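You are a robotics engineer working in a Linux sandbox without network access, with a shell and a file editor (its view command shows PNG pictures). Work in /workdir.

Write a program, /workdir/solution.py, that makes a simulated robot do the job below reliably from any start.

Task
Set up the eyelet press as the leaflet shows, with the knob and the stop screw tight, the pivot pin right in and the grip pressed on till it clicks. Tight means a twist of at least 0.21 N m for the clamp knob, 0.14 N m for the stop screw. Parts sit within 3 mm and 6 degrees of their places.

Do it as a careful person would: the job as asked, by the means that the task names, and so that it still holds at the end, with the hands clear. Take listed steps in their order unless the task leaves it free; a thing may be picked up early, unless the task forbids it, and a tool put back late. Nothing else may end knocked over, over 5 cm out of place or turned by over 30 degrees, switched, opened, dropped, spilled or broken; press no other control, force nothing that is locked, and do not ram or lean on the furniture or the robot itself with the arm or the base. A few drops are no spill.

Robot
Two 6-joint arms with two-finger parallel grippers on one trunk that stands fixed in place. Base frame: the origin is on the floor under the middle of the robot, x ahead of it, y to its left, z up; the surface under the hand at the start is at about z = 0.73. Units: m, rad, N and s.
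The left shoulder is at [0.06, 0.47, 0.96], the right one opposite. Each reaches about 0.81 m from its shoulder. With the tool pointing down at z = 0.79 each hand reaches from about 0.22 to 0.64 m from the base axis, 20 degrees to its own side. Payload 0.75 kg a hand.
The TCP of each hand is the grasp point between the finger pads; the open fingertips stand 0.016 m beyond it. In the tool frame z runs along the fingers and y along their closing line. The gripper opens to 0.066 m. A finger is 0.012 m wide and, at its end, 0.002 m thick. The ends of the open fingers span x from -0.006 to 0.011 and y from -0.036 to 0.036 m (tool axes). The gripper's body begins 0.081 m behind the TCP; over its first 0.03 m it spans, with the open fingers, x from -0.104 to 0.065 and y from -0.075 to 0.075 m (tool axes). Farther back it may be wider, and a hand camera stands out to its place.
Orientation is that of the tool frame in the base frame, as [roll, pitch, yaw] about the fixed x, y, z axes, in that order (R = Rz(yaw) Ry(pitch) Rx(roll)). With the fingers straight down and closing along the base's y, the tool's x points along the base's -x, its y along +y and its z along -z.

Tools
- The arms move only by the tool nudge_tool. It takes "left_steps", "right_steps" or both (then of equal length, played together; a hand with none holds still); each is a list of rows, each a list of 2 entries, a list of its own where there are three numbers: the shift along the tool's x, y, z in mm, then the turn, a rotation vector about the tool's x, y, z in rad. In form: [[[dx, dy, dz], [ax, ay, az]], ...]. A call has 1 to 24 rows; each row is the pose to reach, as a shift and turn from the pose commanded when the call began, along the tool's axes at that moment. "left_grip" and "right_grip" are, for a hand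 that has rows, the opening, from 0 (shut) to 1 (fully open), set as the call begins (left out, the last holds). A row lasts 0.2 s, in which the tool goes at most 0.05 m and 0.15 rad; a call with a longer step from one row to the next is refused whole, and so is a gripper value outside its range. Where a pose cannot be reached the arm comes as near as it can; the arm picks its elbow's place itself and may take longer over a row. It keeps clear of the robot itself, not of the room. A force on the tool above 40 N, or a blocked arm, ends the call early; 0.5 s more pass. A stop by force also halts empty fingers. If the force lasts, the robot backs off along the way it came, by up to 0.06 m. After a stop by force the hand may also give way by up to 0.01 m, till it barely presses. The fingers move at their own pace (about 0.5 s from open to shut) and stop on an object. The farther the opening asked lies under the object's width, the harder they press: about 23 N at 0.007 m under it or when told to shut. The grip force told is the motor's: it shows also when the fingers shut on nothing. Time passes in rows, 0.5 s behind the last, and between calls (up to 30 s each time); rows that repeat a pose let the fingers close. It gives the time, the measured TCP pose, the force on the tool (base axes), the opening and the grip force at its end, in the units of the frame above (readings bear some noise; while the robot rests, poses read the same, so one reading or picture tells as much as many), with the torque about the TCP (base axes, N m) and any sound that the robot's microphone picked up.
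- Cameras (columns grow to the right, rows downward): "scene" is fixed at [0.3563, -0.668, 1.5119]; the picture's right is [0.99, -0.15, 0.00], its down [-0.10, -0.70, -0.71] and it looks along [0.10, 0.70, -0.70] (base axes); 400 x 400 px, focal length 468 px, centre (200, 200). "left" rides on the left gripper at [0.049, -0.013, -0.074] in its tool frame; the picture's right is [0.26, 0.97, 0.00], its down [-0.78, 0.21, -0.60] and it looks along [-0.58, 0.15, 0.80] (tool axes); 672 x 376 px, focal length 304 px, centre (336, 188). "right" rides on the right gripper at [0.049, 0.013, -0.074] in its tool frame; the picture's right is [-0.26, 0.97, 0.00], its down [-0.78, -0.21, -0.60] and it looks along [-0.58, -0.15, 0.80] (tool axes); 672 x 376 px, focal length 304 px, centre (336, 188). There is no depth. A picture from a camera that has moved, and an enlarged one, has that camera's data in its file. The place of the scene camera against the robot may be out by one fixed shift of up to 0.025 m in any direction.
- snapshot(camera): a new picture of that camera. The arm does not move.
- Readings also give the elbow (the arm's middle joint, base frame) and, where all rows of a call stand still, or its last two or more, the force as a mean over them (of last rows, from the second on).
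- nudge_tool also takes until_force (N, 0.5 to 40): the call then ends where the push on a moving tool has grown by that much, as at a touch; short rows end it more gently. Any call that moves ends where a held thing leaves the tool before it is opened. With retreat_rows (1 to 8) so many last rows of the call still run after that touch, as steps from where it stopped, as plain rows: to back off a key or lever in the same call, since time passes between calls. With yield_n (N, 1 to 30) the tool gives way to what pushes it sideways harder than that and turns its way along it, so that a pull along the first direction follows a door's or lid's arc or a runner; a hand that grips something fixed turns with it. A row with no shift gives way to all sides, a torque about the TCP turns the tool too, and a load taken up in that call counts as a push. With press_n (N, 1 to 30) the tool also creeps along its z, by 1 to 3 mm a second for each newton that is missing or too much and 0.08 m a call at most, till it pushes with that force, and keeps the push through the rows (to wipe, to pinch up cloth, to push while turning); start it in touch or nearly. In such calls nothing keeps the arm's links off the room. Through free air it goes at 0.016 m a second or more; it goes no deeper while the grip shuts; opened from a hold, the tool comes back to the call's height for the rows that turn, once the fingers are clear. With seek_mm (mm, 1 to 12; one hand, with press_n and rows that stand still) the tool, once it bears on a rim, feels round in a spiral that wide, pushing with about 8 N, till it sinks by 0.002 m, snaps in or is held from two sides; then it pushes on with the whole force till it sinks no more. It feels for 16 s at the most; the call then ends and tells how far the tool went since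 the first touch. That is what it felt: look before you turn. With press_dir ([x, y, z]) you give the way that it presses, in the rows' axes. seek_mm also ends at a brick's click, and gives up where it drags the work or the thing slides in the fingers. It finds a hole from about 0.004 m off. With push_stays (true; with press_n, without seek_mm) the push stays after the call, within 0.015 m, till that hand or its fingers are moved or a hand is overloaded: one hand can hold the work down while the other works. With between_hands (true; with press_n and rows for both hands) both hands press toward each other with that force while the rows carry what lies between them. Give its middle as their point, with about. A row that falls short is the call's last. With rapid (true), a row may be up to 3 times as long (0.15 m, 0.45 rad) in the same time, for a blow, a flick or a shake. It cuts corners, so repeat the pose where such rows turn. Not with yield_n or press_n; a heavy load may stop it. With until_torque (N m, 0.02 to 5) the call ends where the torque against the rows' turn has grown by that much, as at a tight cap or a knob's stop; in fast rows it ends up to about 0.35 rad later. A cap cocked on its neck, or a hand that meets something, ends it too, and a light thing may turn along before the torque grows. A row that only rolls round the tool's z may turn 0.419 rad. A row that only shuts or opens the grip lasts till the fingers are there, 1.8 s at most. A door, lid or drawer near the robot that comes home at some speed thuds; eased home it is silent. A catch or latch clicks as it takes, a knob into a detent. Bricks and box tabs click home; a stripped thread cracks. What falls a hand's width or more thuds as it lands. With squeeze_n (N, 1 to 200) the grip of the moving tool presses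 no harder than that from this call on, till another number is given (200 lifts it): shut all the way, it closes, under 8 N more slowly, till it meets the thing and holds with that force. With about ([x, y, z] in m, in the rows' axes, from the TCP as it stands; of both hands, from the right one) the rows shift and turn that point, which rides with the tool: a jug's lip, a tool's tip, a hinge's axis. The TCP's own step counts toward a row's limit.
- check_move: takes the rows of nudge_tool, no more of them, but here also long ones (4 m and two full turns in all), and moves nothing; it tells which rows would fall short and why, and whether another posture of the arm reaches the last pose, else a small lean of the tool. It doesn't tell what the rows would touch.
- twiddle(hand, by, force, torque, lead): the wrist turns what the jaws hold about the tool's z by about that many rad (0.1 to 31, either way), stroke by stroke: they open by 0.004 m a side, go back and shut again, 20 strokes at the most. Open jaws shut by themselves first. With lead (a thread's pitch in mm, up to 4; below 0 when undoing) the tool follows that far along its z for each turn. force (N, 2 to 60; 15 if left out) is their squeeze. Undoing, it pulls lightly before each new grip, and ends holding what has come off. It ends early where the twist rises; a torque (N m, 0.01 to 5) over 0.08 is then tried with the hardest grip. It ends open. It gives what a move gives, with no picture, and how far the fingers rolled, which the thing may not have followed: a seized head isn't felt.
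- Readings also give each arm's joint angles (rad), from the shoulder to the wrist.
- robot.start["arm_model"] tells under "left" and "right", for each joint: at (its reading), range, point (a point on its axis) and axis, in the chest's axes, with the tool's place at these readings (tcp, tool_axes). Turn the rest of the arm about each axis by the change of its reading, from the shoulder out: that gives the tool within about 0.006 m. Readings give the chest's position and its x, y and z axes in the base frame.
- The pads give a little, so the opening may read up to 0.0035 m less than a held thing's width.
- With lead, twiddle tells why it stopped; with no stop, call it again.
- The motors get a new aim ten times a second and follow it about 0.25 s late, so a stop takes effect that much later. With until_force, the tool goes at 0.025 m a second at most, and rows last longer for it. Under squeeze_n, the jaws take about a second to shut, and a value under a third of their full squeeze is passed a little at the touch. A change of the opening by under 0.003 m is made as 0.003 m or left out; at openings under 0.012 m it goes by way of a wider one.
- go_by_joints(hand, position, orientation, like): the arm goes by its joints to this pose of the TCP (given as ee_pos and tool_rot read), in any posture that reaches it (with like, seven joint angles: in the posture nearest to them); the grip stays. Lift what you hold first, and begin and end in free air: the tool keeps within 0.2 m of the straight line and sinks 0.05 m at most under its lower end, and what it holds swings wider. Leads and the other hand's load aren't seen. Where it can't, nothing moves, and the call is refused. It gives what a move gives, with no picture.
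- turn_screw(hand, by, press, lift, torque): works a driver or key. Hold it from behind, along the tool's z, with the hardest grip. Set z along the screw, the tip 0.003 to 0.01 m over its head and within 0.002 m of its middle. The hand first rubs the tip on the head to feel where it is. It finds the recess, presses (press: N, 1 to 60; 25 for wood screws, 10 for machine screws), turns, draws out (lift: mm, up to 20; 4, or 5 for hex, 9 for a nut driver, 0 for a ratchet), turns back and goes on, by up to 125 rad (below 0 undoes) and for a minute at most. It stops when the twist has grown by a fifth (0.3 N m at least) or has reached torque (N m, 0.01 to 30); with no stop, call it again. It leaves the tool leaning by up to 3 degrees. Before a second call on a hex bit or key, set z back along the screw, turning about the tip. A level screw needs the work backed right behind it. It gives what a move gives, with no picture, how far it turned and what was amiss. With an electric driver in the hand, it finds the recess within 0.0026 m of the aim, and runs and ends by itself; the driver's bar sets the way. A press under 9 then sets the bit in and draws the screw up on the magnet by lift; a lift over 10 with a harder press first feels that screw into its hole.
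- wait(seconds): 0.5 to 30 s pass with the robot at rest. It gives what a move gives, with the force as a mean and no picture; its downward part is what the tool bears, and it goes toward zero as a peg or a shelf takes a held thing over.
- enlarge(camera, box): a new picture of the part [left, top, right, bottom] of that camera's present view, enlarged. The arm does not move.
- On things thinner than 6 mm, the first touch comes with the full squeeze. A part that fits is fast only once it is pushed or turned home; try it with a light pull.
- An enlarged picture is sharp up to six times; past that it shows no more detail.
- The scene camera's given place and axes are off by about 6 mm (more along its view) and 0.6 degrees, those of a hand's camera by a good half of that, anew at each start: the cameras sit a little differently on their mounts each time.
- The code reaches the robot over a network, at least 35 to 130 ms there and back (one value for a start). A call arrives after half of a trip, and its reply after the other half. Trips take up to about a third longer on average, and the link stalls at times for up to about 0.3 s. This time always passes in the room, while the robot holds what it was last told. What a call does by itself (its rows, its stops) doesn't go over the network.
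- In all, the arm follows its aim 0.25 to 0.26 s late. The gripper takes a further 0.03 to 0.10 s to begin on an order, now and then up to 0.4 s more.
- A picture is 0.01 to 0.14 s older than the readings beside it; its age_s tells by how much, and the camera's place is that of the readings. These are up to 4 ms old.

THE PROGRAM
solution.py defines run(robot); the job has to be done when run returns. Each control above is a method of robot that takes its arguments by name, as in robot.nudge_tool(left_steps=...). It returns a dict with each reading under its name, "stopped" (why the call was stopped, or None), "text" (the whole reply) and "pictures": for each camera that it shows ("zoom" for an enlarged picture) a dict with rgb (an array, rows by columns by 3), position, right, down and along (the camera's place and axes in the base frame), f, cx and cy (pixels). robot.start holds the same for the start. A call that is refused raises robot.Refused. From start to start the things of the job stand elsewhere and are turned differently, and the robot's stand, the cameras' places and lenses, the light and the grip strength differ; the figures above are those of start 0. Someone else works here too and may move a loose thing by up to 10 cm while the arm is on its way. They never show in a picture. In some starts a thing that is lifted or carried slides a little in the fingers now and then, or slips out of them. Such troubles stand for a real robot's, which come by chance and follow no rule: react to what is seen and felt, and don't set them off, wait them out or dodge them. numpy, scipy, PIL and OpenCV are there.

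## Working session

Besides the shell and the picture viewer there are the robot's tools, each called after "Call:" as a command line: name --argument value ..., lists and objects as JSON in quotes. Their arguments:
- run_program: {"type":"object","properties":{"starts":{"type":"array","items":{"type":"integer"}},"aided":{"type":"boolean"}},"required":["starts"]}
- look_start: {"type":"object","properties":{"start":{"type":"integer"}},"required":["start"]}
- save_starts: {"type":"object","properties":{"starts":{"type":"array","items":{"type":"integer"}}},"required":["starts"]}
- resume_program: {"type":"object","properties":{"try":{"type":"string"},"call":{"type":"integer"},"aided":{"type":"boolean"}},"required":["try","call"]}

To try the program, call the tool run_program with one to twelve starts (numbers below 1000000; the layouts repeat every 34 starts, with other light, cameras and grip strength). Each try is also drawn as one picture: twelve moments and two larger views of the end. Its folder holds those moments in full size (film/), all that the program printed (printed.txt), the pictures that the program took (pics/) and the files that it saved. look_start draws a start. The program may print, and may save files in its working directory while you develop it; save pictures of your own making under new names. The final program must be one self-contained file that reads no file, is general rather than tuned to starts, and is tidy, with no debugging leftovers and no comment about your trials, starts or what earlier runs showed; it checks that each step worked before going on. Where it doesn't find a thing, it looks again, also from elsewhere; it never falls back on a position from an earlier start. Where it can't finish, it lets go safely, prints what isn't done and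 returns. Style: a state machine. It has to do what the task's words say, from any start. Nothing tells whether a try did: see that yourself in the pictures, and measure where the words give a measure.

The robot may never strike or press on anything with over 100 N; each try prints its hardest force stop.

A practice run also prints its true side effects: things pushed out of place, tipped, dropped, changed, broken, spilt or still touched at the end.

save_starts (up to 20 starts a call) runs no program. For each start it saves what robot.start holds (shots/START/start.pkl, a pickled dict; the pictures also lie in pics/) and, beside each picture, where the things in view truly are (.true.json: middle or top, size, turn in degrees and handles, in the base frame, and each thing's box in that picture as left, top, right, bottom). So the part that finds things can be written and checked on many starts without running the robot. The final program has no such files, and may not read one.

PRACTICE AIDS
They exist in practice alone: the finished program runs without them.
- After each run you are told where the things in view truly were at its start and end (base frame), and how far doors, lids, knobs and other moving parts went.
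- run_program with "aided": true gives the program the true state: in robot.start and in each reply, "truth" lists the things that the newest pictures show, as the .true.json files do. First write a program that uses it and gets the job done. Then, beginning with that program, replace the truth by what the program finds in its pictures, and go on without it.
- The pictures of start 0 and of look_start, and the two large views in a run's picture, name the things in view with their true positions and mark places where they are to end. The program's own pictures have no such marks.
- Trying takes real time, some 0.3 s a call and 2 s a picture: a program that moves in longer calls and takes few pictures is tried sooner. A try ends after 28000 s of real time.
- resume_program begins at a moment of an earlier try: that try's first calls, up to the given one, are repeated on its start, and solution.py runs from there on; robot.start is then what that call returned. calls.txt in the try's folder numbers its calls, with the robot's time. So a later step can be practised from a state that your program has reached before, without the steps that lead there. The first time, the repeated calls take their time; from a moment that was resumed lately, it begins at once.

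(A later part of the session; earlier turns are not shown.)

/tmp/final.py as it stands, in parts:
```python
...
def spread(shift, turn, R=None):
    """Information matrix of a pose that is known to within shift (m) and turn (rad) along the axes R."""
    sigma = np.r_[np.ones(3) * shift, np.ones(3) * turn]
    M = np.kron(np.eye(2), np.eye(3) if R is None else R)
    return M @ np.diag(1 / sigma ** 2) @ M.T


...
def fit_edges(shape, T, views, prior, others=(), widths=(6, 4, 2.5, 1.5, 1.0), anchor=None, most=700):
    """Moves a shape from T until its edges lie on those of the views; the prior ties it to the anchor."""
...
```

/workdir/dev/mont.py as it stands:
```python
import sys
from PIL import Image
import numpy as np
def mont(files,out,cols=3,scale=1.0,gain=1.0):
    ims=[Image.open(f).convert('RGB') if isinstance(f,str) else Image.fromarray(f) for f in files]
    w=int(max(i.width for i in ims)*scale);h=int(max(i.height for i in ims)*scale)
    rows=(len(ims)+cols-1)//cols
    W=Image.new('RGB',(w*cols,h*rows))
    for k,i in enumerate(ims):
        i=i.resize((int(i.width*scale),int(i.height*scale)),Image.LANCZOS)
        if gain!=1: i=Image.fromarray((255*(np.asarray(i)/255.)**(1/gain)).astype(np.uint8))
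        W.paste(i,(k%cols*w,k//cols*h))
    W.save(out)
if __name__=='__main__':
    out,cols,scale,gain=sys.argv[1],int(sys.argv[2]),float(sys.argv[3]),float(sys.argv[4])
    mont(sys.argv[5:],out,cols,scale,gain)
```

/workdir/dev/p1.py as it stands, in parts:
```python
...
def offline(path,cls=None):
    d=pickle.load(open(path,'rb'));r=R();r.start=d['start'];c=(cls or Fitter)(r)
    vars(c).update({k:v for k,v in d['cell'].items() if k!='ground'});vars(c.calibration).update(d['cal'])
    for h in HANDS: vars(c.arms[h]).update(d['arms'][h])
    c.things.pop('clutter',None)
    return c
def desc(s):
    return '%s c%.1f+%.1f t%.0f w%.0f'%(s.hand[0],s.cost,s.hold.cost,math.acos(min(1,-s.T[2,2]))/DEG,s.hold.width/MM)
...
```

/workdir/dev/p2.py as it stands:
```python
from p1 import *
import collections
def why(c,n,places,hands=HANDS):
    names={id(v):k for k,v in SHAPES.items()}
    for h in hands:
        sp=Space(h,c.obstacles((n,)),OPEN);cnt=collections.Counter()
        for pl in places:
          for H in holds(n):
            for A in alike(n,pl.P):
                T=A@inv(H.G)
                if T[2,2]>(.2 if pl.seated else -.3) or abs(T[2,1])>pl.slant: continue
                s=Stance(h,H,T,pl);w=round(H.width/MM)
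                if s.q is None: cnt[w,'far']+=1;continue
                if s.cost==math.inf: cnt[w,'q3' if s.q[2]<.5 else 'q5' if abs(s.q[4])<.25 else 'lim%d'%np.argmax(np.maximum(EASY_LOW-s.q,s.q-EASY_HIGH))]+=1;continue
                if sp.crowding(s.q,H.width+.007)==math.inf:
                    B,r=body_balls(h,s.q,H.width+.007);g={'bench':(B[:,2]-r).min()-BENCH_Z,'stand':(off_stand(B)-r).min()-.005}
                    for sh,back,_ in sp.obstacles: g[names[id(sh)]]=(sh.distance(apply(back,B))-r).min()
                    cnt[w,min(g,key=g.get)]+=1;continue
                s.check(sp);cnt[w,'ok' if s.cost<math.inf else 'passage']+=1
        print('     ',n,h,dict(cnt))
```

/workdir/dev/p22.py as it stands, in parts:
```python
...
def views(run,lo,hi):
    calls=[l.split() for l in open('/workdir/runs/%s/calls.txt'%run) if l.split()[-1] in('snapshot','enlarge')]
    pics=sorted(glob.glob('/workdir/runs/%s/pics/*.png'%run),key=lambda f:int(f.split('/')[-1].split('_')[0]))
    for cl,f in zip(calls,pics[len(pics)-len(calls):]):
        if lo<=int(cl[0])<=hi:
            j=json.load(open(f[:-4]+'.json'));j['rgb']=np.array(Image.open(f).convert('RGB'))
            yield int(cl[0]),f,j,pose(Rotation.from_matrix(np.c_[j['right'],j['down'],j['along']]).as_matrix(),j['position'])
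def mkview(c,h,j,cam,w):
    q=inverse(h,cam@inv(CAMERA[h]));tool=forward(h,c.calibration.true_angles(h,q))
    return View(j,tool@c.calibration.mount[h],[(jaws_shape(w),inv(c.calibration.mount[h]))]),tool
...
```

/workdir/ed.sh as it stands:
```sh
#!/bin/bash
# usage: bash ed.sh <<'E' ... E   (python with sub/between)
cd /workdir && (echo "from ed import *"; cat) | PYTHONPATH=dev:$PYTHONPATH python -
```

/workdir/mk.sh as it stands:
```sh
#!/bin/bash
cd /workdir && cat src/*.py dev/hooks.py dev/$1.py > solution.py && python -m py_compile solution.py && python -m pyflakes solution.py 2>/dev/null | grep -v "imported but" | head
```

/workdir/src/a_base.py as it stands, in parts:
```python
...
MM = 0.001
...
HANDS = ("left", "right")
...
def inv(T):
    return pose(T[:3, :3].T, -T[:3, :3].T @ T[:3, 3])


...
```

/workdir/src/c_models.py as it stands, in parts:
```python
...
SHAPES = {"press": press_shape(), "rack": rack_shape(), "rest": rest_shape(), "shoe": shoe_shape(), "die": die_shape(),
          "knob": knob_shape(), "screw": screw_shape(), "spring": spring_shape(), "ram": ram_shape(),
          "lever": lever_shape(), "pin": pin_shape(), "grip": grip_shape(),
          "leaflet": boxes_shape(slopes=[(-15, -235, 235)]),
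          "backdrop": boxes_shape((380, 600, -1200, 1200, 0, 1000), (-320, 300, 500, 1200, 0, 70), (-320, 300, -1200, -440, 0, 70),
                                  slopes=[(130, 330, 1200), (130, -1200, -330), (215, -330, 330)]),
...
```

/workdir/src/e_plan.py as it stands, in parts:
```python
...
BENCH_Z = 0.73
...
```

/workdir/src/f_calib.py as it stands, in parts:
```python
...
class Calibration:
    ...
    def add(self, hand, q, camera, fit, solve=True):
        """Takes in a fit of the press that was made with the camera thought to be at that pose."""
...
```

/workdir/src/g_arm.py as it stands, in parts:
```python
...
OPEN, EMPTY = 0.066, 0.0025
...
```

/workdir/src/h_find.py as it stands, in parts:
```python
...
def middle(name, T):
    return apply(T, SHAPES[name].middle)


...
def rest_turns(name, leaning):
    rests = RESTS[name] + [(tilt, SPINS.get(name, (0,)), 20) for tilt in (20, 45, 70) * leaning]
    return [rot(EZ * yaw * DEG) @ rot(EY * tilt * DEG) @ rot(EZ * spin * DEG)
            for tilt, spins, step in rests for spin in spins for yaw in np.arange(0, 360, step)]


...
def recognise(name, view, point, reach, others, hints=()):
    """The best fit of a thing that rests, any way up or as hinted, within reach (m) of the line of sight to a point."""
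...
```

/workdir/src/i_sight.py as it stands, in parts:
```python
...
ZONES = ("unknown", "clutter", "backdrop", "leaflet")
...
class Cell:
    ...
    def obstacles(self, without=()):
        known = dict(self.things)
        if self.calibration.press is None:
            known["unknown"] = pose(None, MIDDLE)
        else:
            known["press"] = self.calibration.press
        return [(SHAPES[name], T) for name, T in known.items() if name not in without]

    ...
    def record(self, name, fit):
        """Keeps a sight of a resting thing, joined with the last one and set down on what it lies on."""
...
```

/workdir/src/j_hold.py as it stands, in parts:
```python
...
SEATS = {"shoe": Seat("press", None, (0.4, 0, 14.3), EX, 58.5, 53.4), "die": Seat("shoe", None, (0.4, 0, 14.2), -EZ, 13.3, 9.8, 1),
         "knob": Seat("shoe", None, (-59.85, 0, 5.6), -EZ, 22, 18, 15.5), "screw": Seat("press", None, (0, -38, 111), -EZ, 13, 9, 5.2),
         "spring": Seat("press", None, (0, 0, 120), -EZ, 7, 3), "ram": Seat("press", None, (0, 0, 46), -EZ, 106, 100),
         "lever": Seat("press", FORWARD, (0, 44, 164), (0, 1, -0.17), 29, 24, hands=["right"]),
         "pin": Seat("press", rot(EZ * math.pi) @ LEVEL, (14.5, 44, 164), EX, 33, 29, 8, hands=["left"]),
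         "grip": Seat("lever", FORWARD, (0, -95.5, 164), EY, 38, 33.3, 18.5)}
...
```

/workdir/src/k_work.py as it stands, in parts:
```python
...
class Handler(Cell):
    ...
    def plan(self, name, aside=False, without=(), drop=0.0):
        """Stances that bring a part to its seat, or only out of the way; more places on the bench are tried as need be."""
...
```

```bash
cd /workdir; cat src/n_job.py; cat dev/hooks.py dev/t10.py
```

```text
# ------------------------------------------------------------------- the job

# The forces with which a part is pushed home while it is held, and afterwards with the fingertips.
PUSHES = {"shoe": (3,), "pin": (4, 7, 10), "grip": (4, 8, 11, 14)}
POKES = {"shoe": (1.5, 3), "pin": (2, 5, 9), "grip": range(4, 35, 3)}
# The part that, once fitted, keeps another from being taken out.
LOCKS = {"shoe": "knob", "die": "ram", "spring": "ram", "ram": "lever"}
PATIENCE = 14


class Job(Finisher):
    """The state machine: each state does one step and gives the state that follows."""

    def __init__(self, robot):
        super().__init__(robot)
        self.part, self.moving, self.hand = "shoe", None, "left"
        self.secured, self.checked, self.unseen, self.unfelt, self.unwanted = set(), set(), set(), set(), set()
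        self.calibrated, self.reviewed = False, False
        self.searches, self.pokes, self.troubles = (collections.Counter() for _ in range(3))

    def run(self):
        state = self.calibrating
        while state:
            note("STATE", state.__name__, self.part)
            try:
                state = state()
            except Exception as trouble:
                print("Trouble while fitting the", self.part + ":", str(trouble)[:80])
                note("TROUBLE", trouble, "" if isinstance(trouble, Trouble) else traceback.format_exc())
                self.troubles[self.part] += 1
                state = self.recovering
            if state and self.troubles[self.part] > PATIENCE:
                state = self.finishing

    def calibrating(self):
        views = []
        for arm in self.arms.values():
            arm.reset()
        for hand in HANDS:
            self.park(OTHER[hand])
            self.find_press(hand)
            self.things = dict.fromkeys(("clutter", "backdrop"), self.calibration.press)
            views += self.calibrate(hand)
        self.things["leaflet"] = leaflet_pose(views, self.calibration.press)
        self.calibrated = True
        return self.choosing

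    def missing(self):
        """The things that are to be looked for: all for a while, and the part that is due until it is found."""
        return [name for name in BOARDS[::-1] + tuple(SEATS) if name not in self.things and not self.holder(name)
                and (self.searches[name] < 2 or name in (self.part, MATES.get(self.part)))]

    def choosing(self):
        """Goes through the parts in the leaflet's order, and at the end checks them all once more."""
        due = [name for name in SEATS if name not in self.checked]
        if not due and not self.reviewed:
            self.checked, self.reviewed = set(), True
            return self.choosing
        if not due:
            return self.finishing
        self.part = "pin" if self.steadying else due[0]
        if self.part in self.placed:
            return self.checking
        if self.missing():
            self.unwanted = set(SEATS)
        self.unwanted = {name for name in self.unwanted if self.holder(name)}
        if self.unwanted:
            return self.unloading
        if self.missing():
            return self.searching
        self.things.pop("clutter", None)
        return self.fetching

    def searching(self):
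        """Looks for what is missing; a part that got lost may also have dropped back to where it was, or into its seat."""
        names = self.missing()
        name = names[0]
        names = [name] if name in BOARDS else names
        if name in self.last_seen:
            places = [self.last_seen[name]] + [stance.place.P for part, stance in self.pickups.items() if part == name]
            places += [self.things[board] @ T for part, (board, T) in STOWED.items() if part == name and board in self.things]
            if not any(self.confirm(name, Fit(T)) for T in places[:2]):
                self.survey(names, middle(name, places[0]), 0.07 * (1 + self.searches[name]))
        else:
            centre = apply(self.calibration.press, (-0.05, -0.25 if name == "rest" else 0.24, 0))
            self.survey(names, centre, 0.17 * (1 + self.searches[name]))
        for sought in names:
            self.searches[sought] = 0 if sought in self.things else self.searches[sought] + 1
        if name in self.things:
            if name in TWISTS and self.way_back(name) is not None and self.things[name][2, 2] > 0.995:
                self.placed.add(name)
            return self.choosing
        self.troubles[self.part] += 2 * (name in (self.part, MATES.get(self.part)))
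        if name == self.part != "lever" and name in self.last_seen:
            self.things[name] = self.frame(name) @ SEATS[name].T
            self.placed.add(name)
        raise Trouble("the " + name + " was not found")

    def next_moves(self):
        """The part to handle now and its stances. The pin has to be in hand before the lever goes to its seat."""
        if self.part != "lever":
            return self.plan_past_others(self.part)
        if self.holder("pin"):
            chain = self.plan("pin")
            return self.plan_past_others("lever") if len(chain) == 1 else ("pin", chain)
        name, chain = self.plan_past_others("lever")
        return self.plan_past_others("pin") if name == "lever" and 0 < len(chain) < 3 else (name, chain)

    def fetching(self):
        """Makes the next move toward holding the part that is due before its seat; a mate that finds no way books its stance first."""
        self.moving, chain = self.next_moves()
        note("PLAN", self.moving, " | ".join("%s c%.1f+%.1f t%.0f" % (s.hand[0], s.cost, s.hold.cost, math.acos(min(1, -s.T[2, 2])) / DEG) for s in chain))
        if not chain:
            self.unwanted, self.booked = set(SEATS), {}
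            self.make_room(self.moving)
            if self.moving in MATES:
                self.plan(self.moving)
            raise Trouble("there is no way to handle the " + self.moving)
        self.hand, self.stances[self.moving] = chain[0].hand, chain[0]
        if chain[0].place.seated:
            return self.inserting
        if self.holder(self.moving):
            self.put(chain[0])
        else:
            self.troubles[self.part] += 0.25
            self.take(self.moving, chain[0])
            self.unwanted = set() if chain[-1].place.seated else {self.moving}
        return self.choosing

    def unloading(self):
        """Lays a held part on a clear spot of the bench, or else puts it back where it was; the ram would roll if it were dropped."""
        self.steadying, self.moving = None, max(self.unwanted)
        hand = self.holder(self.moving)
        self.withdraw(hand)
        for drop in (0,) if self.moving == "ram" else (0, 0.003, 0.008):
            if chain := self.plan(self.moving, aside=True, drop=drop):
                break
        self.check_grip(hand)
        self.put(chain[0] if chain else self.pickups[self.moving])
        return self.choosing

    def inserting(self):
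        self.stances[self.part] = self.insert(self.stances[self.part])
        if self.part != "lever":
            return self.releasing
        self.steadying = self.hand
        return self.choosing

    def releasing(self):
        """Pushes the part home, if it is one that is pushed, and lets go of it."""
        arm, stance = self.arms[self.hand], self.stances[self.part]
        for force in PUSHES.get(self.part, ()):
            if arm.clicked() or self.part == "pin" and self.misfit(self.hand)[0] < 0.0008:
                break
            self.push(stance, 0, force)
        self.placed.add(self.part)
        self.secured = self.secured | {self.part} if arm.clicked() and self.part == "grip" else self.secured - {self.part}
        self.let_go(stance)
        self.checked -= {"die"} if self.part == "knob" else set()
        return self.choosing

    def checking(self):
        """Looks whether the part sits as it should, and decides what it still needs."""
        name = self.part
        self.unseen.discard(name)
        locked = LOCKS.get(name) in self.placed
        if not self.measure(name, self.hand, 0.0022 if locked else math.inf):
            if locked or name in self.secured - {"shoe", "pin"} or self.reviewed and name == "lever":
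                self.checked.add(name)
                self.unseen.add(name)
                return self.choosing
            undone = {name, "pin", "grip"} if name == "lever" else {name}
            self.placed, self.checked = self.placed - undone, self.checked - undone
            self.forget(name)
            raise Trouble("the " + name + " is not in its seat")
        if self.steadying and self.shortfall(name) < 0.014:
            self.part, self.hand, self.steadying = "lever", self.steadying, None
            return self.releasing
        if name not in self.secured:
            if name in TWISTS:
                return self.tightening
            if name == "grip" or name in POKES and self.shortfall(name) > 0.0007:
                return self.pressing
        if self.shortfall(name) > (0.0014 if name in (*TWISTS, "pin") else 0.0022):
            self.secured.discard(name)
            self.placed -= {name} - set(TWISTS) - set(POKES)
            raise Trouble("the " + name + " is not right in")
        self.checked.add(name)
        if name == "die" and "knob" not in self.placed and self.shortfall("shoe") > 0.0007:
            self.checked.remove("shoe")
            self.secured.discard("shoe")
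        return self.choosing

    def tightening(self):
        """Tightens a thread, and once more if the joints' friction hid the twist the first time."""
        if self.tighten(self.part):
            self.unfelt.discard(self.part)
        elif self.part not in self.unfelt:
            self.unfelt.add(self.part)
            return self.checking
        self.secured |= {self.part, SEATS[self.part].host}
        self.checked -= {"die"} if self.part == "knob" else set()
        return self.checking

    def pressing(self):
        """Presses the part home with the fingertips, harder each time that it has to be done again."""
        self.pokes[self.part] += 1
        if not self.poke(self.part, np.minimum(np.multiply(POKES[self.part], self.pokes[self.part]), 34)) and self.part == "grip":
            raise Trouble("the grip has not clicked")
        self.secured.add(self.part)
        return self.checking

    def recovering(self):
        """Finds out what the hands still hold and gets them clear; the part that gave trouble will be taken up afresh."""
        for hand, (name, _) in list(self.held.items()):
            self.arms[hand].grip(0)
            if self.arms[hand].width < EMPTY:
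                self.things[name] = self.arms[hand].tool() @ self.held.pop(hand)[1]
                if name == self.at_seat != "lever":
                    self.placed.add(name)
                else:
                    self.forget(name)
        if self.steadying and not (self.holder("lever") and "pin" in self.placed):
            self.steadying, self.unwanted = None, set(MATES)
        self.unwanted.add(self.moving)
        self.checked -= {SEATS[self.part].host} - self.secured
        for hand in set(HANDS) - {self.steadying}:
            self.withdraw(hand)
        return self.choosing if self.calibrated else self.calibrating

    def finishing(self):
        """Lays down what the hands still hold, takes them clear of the press and reports."""
        self.steadying = None
        for hand in HANDS * 2:
            try:
                if hand in self.held:
                    self.unwanted = {self.held[hand][0]}
                    self.unloading()
                self.park(hand)
            except Exception as trouble:
                print("The", hand, "hand was held up on its way clear:", trouble)
                self.held.pop(hand, None)
                self.arms[hand].opening = OPEN
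        due = [name for name in SEATS if name not in self.checked - self.unseen - self.unfelt]
        print("Not fitted, or not confirmed: " + ", ".join(due) if due else "The press is set up.")

# ---- dev hooks
import os,time,pickle,traceback
np.set_printoptions(precision=2,suppress=True,linewidth=170)
class DEV: calls=0;t0=time.time();n=0;log=open('log.txt','w',buffering=1);truth={};simt=0;rt=0
def note(*a):
    print('[%d]'%DEV.calls,*[('%.3g'%v if abs(v)<100 else '%.1f'%v) if isinstance(v,(float,np.floating)) else v for v in a],file=DEV.log)
def show(tag,view,items=(),others=(),on=True):
    if not on: return
    im=(255*(view.rgb/255.)**(1/1.5)).astype(np.uint8)
    cols=[(255,255,0),(0,255,0),(255,0,255),(0,255,255),(255,0,0),(255,255,255)]
    for k,(shape,T) in enumerate(items):
        for u,v in np.rint(view.project(apply(T,shape.P[view.samples(shape,T,others,3000)]))[0]).astype(int): im[v,u]=cols[k%6]
    os.makedirs('dbg',exist_ok=True);DEV.n+=1;cv2.imwrite('dbg/%04d_%03d_%s.jpg'%(DEV.calls,DEV.n,tag),im[...,::-1],[1,92])
class Spy:
    def __init__(s,r): s.__dict__['r']=r
    def __getattr__(s,k):
        a=getattr(s.r,k)
        if k in('start','Refused'): return a
        def f(**kw):
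            DEV.calls+=1;t=time.time();r=a(**kw);DEV.rt+=time.time()-t
            for t in r.get('truth') or []:
                o=DEV.truth.get(t['name']);c=getattr(DEV,'cell',None);n=NT.get(t['name'])
                if o and c and n and c.calibration.press is not None and not c.holder(n) and not o.get('held') and (norm(np.subtract(o['centre'],t['centre']))>.0015 or abs(o['tilt']-t['tilt'])>2):
                    note('MOVED',n,'by',np.subtract(t['centre'],o['centre'])@c.calibration.press[:3,:3]/MM,'tilt',o['tilt'],t['tilt'],'since',o['at'])
                DEV.truth[t['name']]=dict(t,at=DEV.calls,held=bool(c and n and c.holder(n)))
            if r.get('stopped'): note('STOPPED',k,r['stopped'])
            if k not in('snapshot','enlarge'):
                ex=[l for l in r['text'].split('\n') if not l.startswith(('time_s','left_','right_','chest','left joints','right joints','stops so far','stopped in'))]
                if ex: note('TEXT',ex)
            return r
        return f
def dump(cell,tag,extra=None):
    r=cell.robot;cell.robot=None
    for a in cell.arms.values(): a.robot=None
    d=dict(cell={k:v for k,v in vars(cell).items() if k not in('arms','calibration','robot','stances','stance','pickups','booked')},cal=vars(cell.calibration),arms={h:{k:v for k,v in vars(a).items() if k not in('robot','calibration','reply','held')} for h,a in cell.arms.items()},extra=extra if not isinstance(extra,Stance) else dict(vars(extra),hold=vars(extra.hold)),calls=DEV.calls,start=r.start)
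    pickle.dump(d,open('state_%s.pkl'%tag,'wb'));note('DUMP',tag,'real',round(time.time()-DEV.t0),'robot',round(DEV.rt))
    cell.robot=r
    for a in cell.arms.values(): a.robot=r
def restore(robot,cls,path):
    d=pickle.load(open(path,'rb'));robot.r.start=d['start'];cell=cls(robot)
    vars(cell).update(d['cell']);vars(cell.calibration).update(d['cal'])
    for h in HANDS: vars(cell.arms[h]).update(d['arms'][h],held=cell.held)
    DEV.calls=d['calls'];return cell,d['extra']
TN={'die':'eyelet die','knob':'clamp knob','screw':'stop screw','spring':'return spring','ram':'press ram','pin':'pivot pin','grip':'lever grip','lever':'press lever','shoe':'die shoe','rack':'tooling rack','rest':'lever rest'}
NT={v:k for k,v in TN.items()}
def start_no(): return int(os.getcwd().split('start')[1].split('_')[0])
def tr(c,n):
    t=DEV.truth.get(TN[n])
    if t: note('TRUE',n,apply(inv(c.calibration.press),t['centre'])/MM,'yaw',t['yaw'],'tilt',t['tilt'],'')
def ft(c,h,tag=''):
    r=c.arms[h].reply;R=c.calibration.press[:3,:3];a=c.arms[h]
    note('FT',tag,h,'F',np.array(r[h+'_ft_force'])@R,'M',np.array(r[h+'_torque'])@R,'pinch',apply(inv(c.calibration.press)@a.tool(),PINCH)/MM,'dq',np.round((a.q-a.aim)/MM),'w',a.width/MM)
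def where(c,h):
    n,G=c.held[h];X=inv(c.calibration.press)@c.arms[h].tool()@G
    note('HELD',n,'at',X[:3,3]/MM,'z',X[:3,2]/DEG,'x',X[:3,0]/DEG if n in('shoe','lever') else '')
DEV.moves=[]
def _follow(s,path,pace=0.035,free=True,push=(0,0,0),_f=Arm.follow,**o):
    q0,c0,lag,n0=s.q,s.command,s.lag.copy(),DEV.calls
    r=_f(s,path,pace,free,push,**o)
    DEV.moves.append(dict(n0=n0,n=DEV.calls,hand=s.hand,free=free,pace=pace,push=push,q0=q0,c0=c0,q=s.q,c=s.command,aim=s.aim,way=s.way,lag=lag,held=s.held.get(s.hand),stopped=r,raw=s.reply[s.hand+'_joint angles'],F=s.reply[s.hand+'_ft_force'],M=s.reply[s.hand+'_torque'],t=s.reply['time_s']))
    return r
Arm.follow=_follow
def setup(robot,run,call):
    robot=Spy(robot);now=robot.start
    c,_=restore(robot,Job,'/workdir/runs/%s/state_end.pkl'%run);DEV.cell=c;DEV.calls=call
    M=[m for m in pickle.load(open('/workdir/runs/%s/moves.pkl'%run,'rb')) if m['n']<=call]
    c.held.clear();c.way_out={};c.steadying=None
    for h,a in c.arms.items():
        a.read(now);m=[m for m in M if m['hand']==h][-1]
        a.command,a.aim,a.way,a.lag=m['c'],m['aim'],m['way'],m['lag']
        if m['held']: c.held[h]=m['held']
        a.opening=a.told=0 if m['held'] else OPEN
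    return c
def verdict(c):
    B=inv(c.calibration.press);out=[]
    for n in SEATS:
        t=DEV.truth.get(TN[n])
        if t: out.append('%s %s'%(n,np.round((apply(B,t['centre'])-middle(n,SEATS[n].T))/MM).astype(int)))
    note('VERDICT',*out)
class DevJob(Job):
    def fetching(self):
        if not hasattr(self,'dumped'): self.dumped=1;dump(self,'sur',DEV.truth)
        return Job.fetching(self)
    def checking(self):
        n=self.part
        try: return Job.checking(self)
        finally: tr(self,n)
def run(robot):
    robot=Spy(robot);c=DEV.cell=DevJob(robot)
    try: c.run()
    except Exception: note(traceback.format_exc());print('CRASH')
    verdict(c);note('END t',c.arms['left'].reply['time_s'],dict(c.troubles));dump(c,'end',DEV.truth);pickle.dump(DEV.moves,open('moves.pkl','wb'))
```

```bash
cd /workdir; bash ed.sh <<'E'
sub('h_','rest_turns(name, level > BENCH_Z)','rest_turns(name, bool(level > BENCH_Z))')
E
cd dev; cat p23.py; cat p22.py; time python p23.py
```

```text
from p22 import *
tiles=[]
for run,name,frac,truth in (('047_start7','spring',(536,556),(-7.6,6.2,131.3)),('047_start36','screw',(472,492),(3,-46,127))):
    c=offline('/workdir/runs/%s/state_sur.pkl'%run);P=c.calibration.press
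    for n in list(SEATS)[:list(SEATS).index(name)]: c.things[n]=P@SEATS[n].T
    c.things.pop(name);h='left'
    for n,f,j,cam in views(run,*frac):
        if 'zoom' not in f: h=f.split('_')[-1][:-4];continue
        best=None
        for h in HANDS:
            try: v,tool=mkview(c,h,j,cam,OPEN)
            except Exception: continue
            g=fit_edges(SHAPES['press'],P,[v],spread(.002,.003),(),(12,8,5,3,2))
            if best is None or g.support>best[0]: best=(g.support,h,v,g)
        _,h,v,g=best;v.T=P@inv(g.T)@v.T
        spot=middle(name,P@SEATS[name].T);t=time.time()
        fit=recognise(name,v,spot,.012+SHAPES[name].radius*.6,c.obstacles(ZONES),[P@SEATS[name].T])
        print(run,n,h,round(merit(fit),2),round(c.credit(h,name,fit,v),2),np.round(middle(name,inv(P)@fit.T)/MM),round(math.acos(fit.T[2,2])/DEG),round(heading((inv(P)@fit.T)[:3,2])/DEG),'%.1fs'%(time.time()-t))
        tiles.append(draw(v,[(SHAPES[name],fit.T)],1,1.5)[:,148:524][::2,::2])
Image.fromarray(np.hstack(tiles)).save('/workdir/pics/m1.png')
from p2 import *
import json,glob,sys
from PIL import Image
def views(run,lo,hi):
    calls=[l.split() for l in open('/workdir/runs/%s/calls.txt'%run) if l.split()[-1] in('snapshot','enlarge')]
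    pics=sorted(glob.glob('/workdir/runs/%s/pics/*.png'%run),key=lambda f:int(f.split('/')[-1].split('_')[0]))
    for cl,f in zip(calls,pics[len(pics)-len(calls):]):
        if lo<=int(cl[0])<=hi:
            j=json.load(open(f[:-4]+'.json'));j['rgb']=np.array(Image.open(f).convert('RGB'))
            yield int(cl[0]),f,j,pose(Rotation.from_matrix(np.c_[j['right'],j['down'],j['along']]).as_matrix(),j['position'])
def mkview(c,h,j,cam,w):
    q=inverse(h,cam@inv(CAMERA[h]));tool=forward(h,c.calibration.true_angles(h,q))
    return View(j,tool@c.calibration.mount[h],[(jaws_shape(w),inv(c.calibration.mount[h]))]),tool
if __name__=='__main__':
  tiles=[]
  for run,frac in (('047_start16',(564,612)),('047_start8',(667,715))):
    c=offline('/workdir/runs/%s/state_sur.pkl'%run)
    for n,f,j,cam in views(run,*frac):
        if 'right' in f:
            v,tool=mkview(c,'right',j,cam,.012)
            P=c.calibration.press
            L=SEATS['lever'].before(P,0);L=turned(L,P[:3,0]*-DIP,L[:3,3])
            fs=[fit_edges(SHAPES['lever'],turned(shifted(L,P[:3,:3]@(0,0,b*MM)),P[:3,0]*a*DEG,tool[:3,3]),[v],spread((.001,.0001,.002),(.03,.002,.01),P[:3,:3]),[(SHAPES['press'],P)],(5,3,2,1.5)) for a in(-3,0,3,6,9) for b in(-4,-2,0,2,4)]
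            g=max(fs,key=lambda f:f.support*f.count**.2)
            print(run,n,round(g.support,2),g.count,'eye',np.round(gap(L,g.T)[0]@P[:3,:3]/MM,1),'dip',round(g.T[2,2]/DEG,1),'pinch',np.round(apply(inv(P)@tool,PINCH)/MM,1))
            tiles.append(draw(v,[(SHAPES['lever'],g.T),(SHAPES['press'],P)],1,1.8))
  Image.fromarray(np.vstack([tiles[1],tiles[-1]])).save('/workdir/pics/m1.png')Traceback (most recent call last):
  File "/workdir/dev/p23.py", line 18, in <module>
    print(run,n,h,round(merit(fit),2),round(c.credit(h,name,fit,v),2),np.round(middle(name,inv(P)@fit.T)/MM),round(math.acos(fit.T[2,2])/DEG),round(heading((inv(P)@fit.T)[:3,2])/DEG),'%.1fs'%(time.time()-t))
                                            ~~~~~~~~^^^^^^^^^^^^^^
  File "/workdir/src/i_sight.py", line 262, in credit
    note("try", name, merit(fit), fit.count, share, clash, aloft, beyond, centre / MM, (low - BENCH_Z) / MM)
    ^^^^
NameError: name 'note' is not defined. Did you mean: 'None'?

real	0m1.871s
user	0m1.803s
sys	0m0.048s
```

```bash
cd /workdir/dev; cat util.py | head -40; cat p2.py | head -30; cat p1.py
```

```text
import os;os.environ["OMP_NUM_THREADS"]=os.environ["OPENBLAS_NUM_THREADS"]="1"
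import pickle,sys,glob,os,time,numpy as np,cv2
sys.path.insert(0,'/workdir/dev')
from mont import mont
for _f in sorted(glob.glob('/workdir/src/*.py')): exec(compile(open(_f).read(),_f,'exec'))
np.set_printoptions(precision=2,suppress=True,linewidth=170)
def reading(r,h):
    return pose(Rotation.from_euler('xyz',r[h+'_tool_rot']).as_matrix(), r[h+'_ee_pos'])
def campose(p): return pose(Rotation.from_matrix(np.c_[p['right'],p['down'],p['along']]).as_matrix(),p['position'])
def ortho(p,T,o,a,b,ra,rb,s=4,gam=1.5,grid=10):
    A,B=np.meshgrid(np.arange(ra[0],ra[1],np.sign(ra[1]-ra[0])/s),np.arange(rb[0],rb[1],np.sign(rb[1]-rb[0])/s))
    c=apply(T,(np.array(o)+A[...,None]*a+B[...,None]*b)*MM)
    im=cv2.remap(p['rgb'],(p['cx']-.5+p['f']*c[...,0]/c[...,2]).astype('f'),(p['cy']-.5+p['f']*c[...,1]/c[...,2]).astype('f'),cv2.INTER_CUBIC)
    im=(255*(im/255.)**(1/gam)).astype(np.uint8)
    for u in range(-300,300,grid):
        for v in range(-300,300,grid):
            q=(int((u-ra[0])*s*np.sign(ra[1]-ra[0])),int((v-rb[0])*s*np.sign(rb[1]-rb[0])))
            cv2.circle(im,q,1,(255,255,0),-1)
            if v==0: cv2.putText(im,str(u),(q[0]-8,10),0,.3,(255,0,0))
            if u==0: cv2.putText(im,str(v),(0,q[1]+3),0,.3,(255,0,0))
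    return im
def draw(view,items,scale=1,gam=1.4,others=(),most=3000):
    im=(255*(view.rgb/255.)**(1/gam)).astype(np.uint8)
    im=cv2.resize(im,None,fx=scale,fy=scale,interpolation=cv2.INTER_CUBIC)
    cols=[(255,255,0),(0,255,0),(255,0,255),(0,255,255),(255,0,0),(255,255,255)]
    for k,(shape,T) in enumerate(items):
        i=view.samples(shape,T,others,most)
        uv=(view.project(apply(T,shape.P[i]))[0]+.5)*scale-.5
        for u,v in np.rint(uv).astype(int): im[v,u]=cols[k%6]
    return im
def vortho(view,T,*a,**k):
    return ortho(dict(rgb=view.rgb,f=view.f,cx=view.centre[0]+.5,cy=view.centre[1]+.5),inv(view.T)@T,*a,**k)
from p1 import *
import collections
def why(c,n,places,hands=HANDS):
    names={id(v):k for k,v in SHAPES.items()}
    for h in hands:
        sp=Space(h,c.obstacles((n,)),OPEN);cnt=collections.Counter()
        for pl in places:
          for H in holds(n):
            for A in alike(n,pl.P):
                T=A@inv(H.G)
                if T[2,2]>(.2 if pl.seated else -.3) or abs(T[2,1])>pl.slant: continue
                s=Stance(h,H,T,pl);w=round(H.width/MM)
                if s.q is None: cnt[w,'far']+=1;continue
                if s.cost==math.inf: cnt[w,'q3' if s.q[2]<.5 else 'q5' if abs(s.q[4])<.25 else 'lim%d'%np.argmax(np.maximum(EASY_LOW-s.q,s.q-EASY_HIGH))]+=1;continue
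                if sp.crowding(s.q,H.width+.007)==math.inf:
                    B,r=body_balls(h,s.q,H.width+.007);g={'bench':(B[:,2]-r).min()-BENCH_Z,'stand':(off_stand(B)-r).min()-.005}
                    for sh,back,_ in sp.obstacles: g[names[id(sh)]]=(sh.distance(apply(back,B))-r).min()
                    cnt[w,min(g,key=g.get)]+=1;continue
                s.check(sp);cnt[w,'ok' if s.cost<math.inf else 'passage']+=1
        print('     ',n,h,dict(cnt))
from util import *
def note(*a): pass
class R: pass
def offline(path,cls=None):
    d=pickle.load(open(path,'rb'));r=R();r.start=d['start'];c=(cls or Fitter)(r)
    vars(c).update({k:v for k,v in d['cell'].items() if k!='ground'});vars(c.calibration).update(d['cal'])
    for h in HANDS: vars(c.arms[h]).update(d['arms'][h])
    c.things.pop('clutter',None)
    return c
def desc(s):
    return '%s c%.1f+%.1f t%.0f w%.0f'%(s.hand[0],s.cost,s.hold.cost,math.acos(min(1,-s.T[2,2]))/DEG,s.hold.width/MM)
if __name__=='__main__':
  for path in sys.argv[1:]:
    c=offline(path+'/state_sur.pkl');print(path[-12:],c.calibration.press[:2,3],round(heading(c.calibration.press[:3,0])/DEG))
    for n in 'shoe die knob screw spring ram pin lever grip'.split():
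        t=time.time();ch=c.plan(n)
        if len(ch)!=2 or max(s.cost+s.hold.cost for s in ch)>float(os.environ.get('C',0)): print('  ',n,'%.0fs'%(time.time()-t),' | '.join(desc(s) for s in ch))
        c.things[n]=c.calibration.press@SEATS[n].T;c.placed.add(n)
```

```bash
cd /workdir/dev; cat >> util.py <<'E'
def note(*a):
    if os.environ.get('N'): print(*a)
def show(*a,**k): pass
E
sed -i '/^def note/d' p1.py; time python p23.py
```

```text
047_start7 538 right 0.72 0.72 [ -0.   4. 133.] 70 78 0.8s
047_start7 544 left 0.51 0.51 [ -8.   9. 137.] 47 130 1.2s
047_start7 550 right 0.7 0.7 [ -1.   4. 133.] 70 78 0.8s
047_start7 552 right 0.69 0.69 [ -0.   4. 133.] 71 78 0.8s
047_start36 474 right 0.62 0.62 [ -1. -43. 128.] 70 33 0.7s
047_start36 480 left 0.78 0.78 [ -1. -42. 128.] 69 33 0.4s
047_start36 486 right 0.7 0.7 [  0. -43. 127.] 69 34 0.4s
047_start36 488 right 0.76 0.76 [ -1. -43. 127.] 68 34 0.4s
real	0m7.108s
user	0m7.021s
sys	0m0.072s
```

```bash
cd /workdir/dev; cat > p24.py <<'E'
from p22 import *
for run,name,frac in (('047_start7','spring',(536,540)),('047_start36','screw',(478,482))):
    c=offline('/workdir/runs/%s/state_sur.pkl'%run);P=c.calibration.press
    for n in list(SEATS)[:list(SEATS).index(name)]: c.things[n]=P@SEATS[n].T;c.placed.add(n)
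    c.things.pop(name);c.certainty.pop(name,None)
    for n,f,j,cam in views(run,*frac):
        if 'zoom' not in f: continue
        best=None
        for h in HANDS:
            try: v,tool=mkview(c,h,j,cam,OPEN)
            except Exception: continue
            g=fit_edges(SHAPES['press'],P,[v],spread(.002,.003),(),(12,8,5,3,2))
            if best is None or g.support>best[0]: best=(g.support,h,v,g)
        _,h,v,g=best;v.T=P@inv(g.T)@v.T
        fit=recognise(name,v,middle(name,P@SEATS[name].T),.012+SHAPES[name].radius*.6,c.obstacles(ZONES),[P@SEATS[name].T])
        c.record(name,fit)
        t=time.time();ch=c.plan(name);print(run,name,np.round(middle(name,inv(P)@c.things[name])/MM),'%.0fs'%(time.time()-t),' | '.join(desc(s) for s in ch));break
E
time python p24.py; C=5 timeout 500 python p1.py ../runs/047_start{7,8,13,16,36,39}
```

```text
047_start7 spring [ -0.   4. 133.] 2s r c2.1+1.9 t0 w22 | r c6.0+1.9 t70 w22
047_start36 screw [ -1. -42. 128.] 0s r c2.3+2.0 t35 w21 | r c2.0+2.0 t100 w21
s/047_start7 [ 0.5  -0.13] 3
   shoe 0s r c3.1+1.2 t10 w30 | r c6.7+1.2 t10 w30
   die 7s r c1.2+2.0 t55 w22 | r c5.9+2.0 t55 w22
   knob 3s l c1.7+3.8 t30 w27 | l c0.7+3.8 t30 w27 | r c0.6+1.6 t30 w27 | r c0.8+1.6 t60 w27
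   screw 3s l c1.5+1.6 t30 w21 | l c1.6+1.6 t30 w21 | r c1.5+1.6 t30 w21 | r c0.4+1.6 t60 w21
   ram 2s l c0.5+1.9 t70 w26 | l c0.4+1.9 t16 w26 | r c1.1+1.6 t26 w26 | r c1.7+1.6 t60 w26
   pin 2s r c1.1+1.0 t0 w18 | r c1.3+1.0 t5 w18 | l c1.2+0.9 t5 w18 | l c0.3+0.9 t46 w18
s/047_start8 [0.5  0.02] 7
   die 8s l c0.9+2.0 t55 w22 | l c4.4+2.0 t55 w22
   knob 4s l c0.9+3.4 t20 w27 | l c0.5+3.4 t20 w27 | l c0.8+1.4 t40 w27 | l c0.5+1.4 t50 w27
   screw 4s l c2.3+9.3 t50 w10 | l c1.9+9.3 t40 w10 | l c1.7+1.6 t30 w21 | l c0.6+1.6 t60 w21
   spring 6s l c0.5+0.0 t0 w22 | l c0.3+0.0 t0 w22 | r c0.3+1.1 t30 w22 | r c1.0+1.1 t30 w22
   ram 2s l c0.5+1.9 t70 w26 | l c7.4+1.9 t70 w26
   pin 3s r c1.3+0.9 t10 w18 | r c1.3+0.9 t5 w18 | l c1.3+0.9 t5 w18 | l c0.2+0.9 t18 w18
/047_start13 [0.5  0.11] 5
   shoe 1s l c3.8+1.3 t20 w30 | l c1.9+1.3 t20 w30 | l c2.5+1.5 t40 w30 | l c2.0+1.5 t40 w30
   die 7s l c1.3+2.0 t55 w22 | l c3.4+2.0 t55 w22
   knob 1s l c6.4+1.6 t30 w27 | l c0.8+1.6 t60 w27
   lever 1s r c1.4+8.8 t50 w12 | r c1.2+8.8 t50 w12
/047_start16 [0.4  0.11] 6
   shoe 2s l c5.3+1.2 t0 w30 | l c2.5+1.2 t0 w30 | l c2.1+1.4 t30 w30 | l c3.8+1.4 t30 w30
   die 6s l c0.9+2.0 t55 w22 | l c3.4+2.0 t55 w22
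   knob 1s l c5.4+1.6 t33 w27 | l c1.2+1.6 t60 w27
   screw 1s l c5.8+2.2 t10 w21 | l c0.8+2.2 t80 w21
   spring 1s l c1.1+2.2 t10 w22 | l c4.3+2.2 t80 w22
   pin 4s r c1.1+1.0 t0 w18 | r c1.3+1.0 t5 w18 | l c1.4+0.9 t5 w18 | l c0.2+0.9 t18 w18
/047_start36 [ 0.58 -0.03] 11
   shoe 1s l c1.9+5.2 t0 w30 | l c1.9+5.2 t0 w30 | r c1.9+1.5 t40 w30 | r c1.8+1.5 t40 w30
   die 3s r c1.6+2.0 t55 w22 | r c5.1+2.0 t55 w22
   knob 2s l c8.3+4.1 t15 w27 | l c0.3+4.1 t0 w27 | l c0.9+1.4 t40 w27 | l c0.5+1.4 t50 w27
   screw 3s l c3.4+1.4 t40 w21 | l c2.0+1.4 t40 w21 | r c1.4+1.6 t30 w21 | r c0.6+1.6 t60 w21
   ram 2s l c0.4+1.6 t60 w26 | l c0.6+1.6 t26 w26 | r c0.5+1.6 t26 w26 | r c2.3+1.6 t60 w26
   pin 2s r c1.0+1.0 t0 w18 | r c1.4+1.0 t5 w18 | l c1.5+0.9 t15 w18 | l c0.1+0.9 t36 w18
   lever 5s r c0.1+1.3 t0 w12 | r c9.6+1.3 t52 w12 | r c2.0+2.3 t0 w15 | r c7.4+2.3 t90 w15
/047_start39 [0.54 0.03] 33
   shoe 2s 
   die 10s r c3.4+2.1 t50 w22 | r c12.5+2.1 t50 w22
   knob 1s l c3.0+2.2 t10 w27 | l c4.3+2.2 t80 w27
   screw 4s l c3.5+7.9 t18 w10 | l c0.9+7.9 t10 w10 | r c1.4+1.6 t30 w21 | r c0.6+1.6 t60 w21
   spring 6s l c0.6+1.2 t40 w22 | l c2.3+1.2 t50 w22 | r c0.6+2.6 t0 w22 | r c11.4+2.6 t90 w22
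   ram 3s l c0.2+1.6 t60 w26 | l c0.7+1.6 t26 w26 | r c0.9+1.6 t26 w26 | r c2.9+1.6 t60 w26
   pin 3s r c1.0+1.0 t0 w18 | r c1.3+1.0 t5 w18 | l c1.2+0.9 t5 w18 | l c0.3+0.9 t18 w18
   lever 8s r c1.7+1.3 t8 w12 | r c8.8+1.3 t52 w12 | r c4.3+3.5 t30 w15 | r c6.0+3.5 t90 w15
real	0m4.221s
user	0m4.121s
sys	0m0.080s
```

```bash
cd /workdir; ./mk.sh t10; cat ov.sh; cat rg.sh; df -h /workdir | tail -1
```

```text
for d in runs/$1_start${2:-*}; do echo "== $d"; grep -E "TROUBLE|TEXT|Trace|Error|VERDICT|END|DUMP|STOPPED" $d/log.txt | grep -v "torque grew" | cut -c1-${W:-170} | sed 's/  */ /g; s/\[ /[/g' | awk '{k=$0; sub(/^\[[0-9]+\] /,"",k); if(k==p){n++} else {if(n>0)print "   (x" n+1 ")"; n=0; print}; p=k} END{if(n>0)print "   (x" n+1 ")"}'; done
# rg.sh run start from to : log lines between call numbers
awk -v a=$3 -v b=$4 '{n=substr($1,2)+0; if(n>=a&&n<=b)print}' runs/$1_start$2/log.txt | sed "s/  */ /g; s/\[ /[/g; s/ \]/]/g; s/{'foot_top_z': //" | grep -vE "${X:-record| press | near |STATE}" | grep -E "${G:-.}" | cut -c1-${W:-150}
/dev/vda        252G  8.3G   73G  11% /
```

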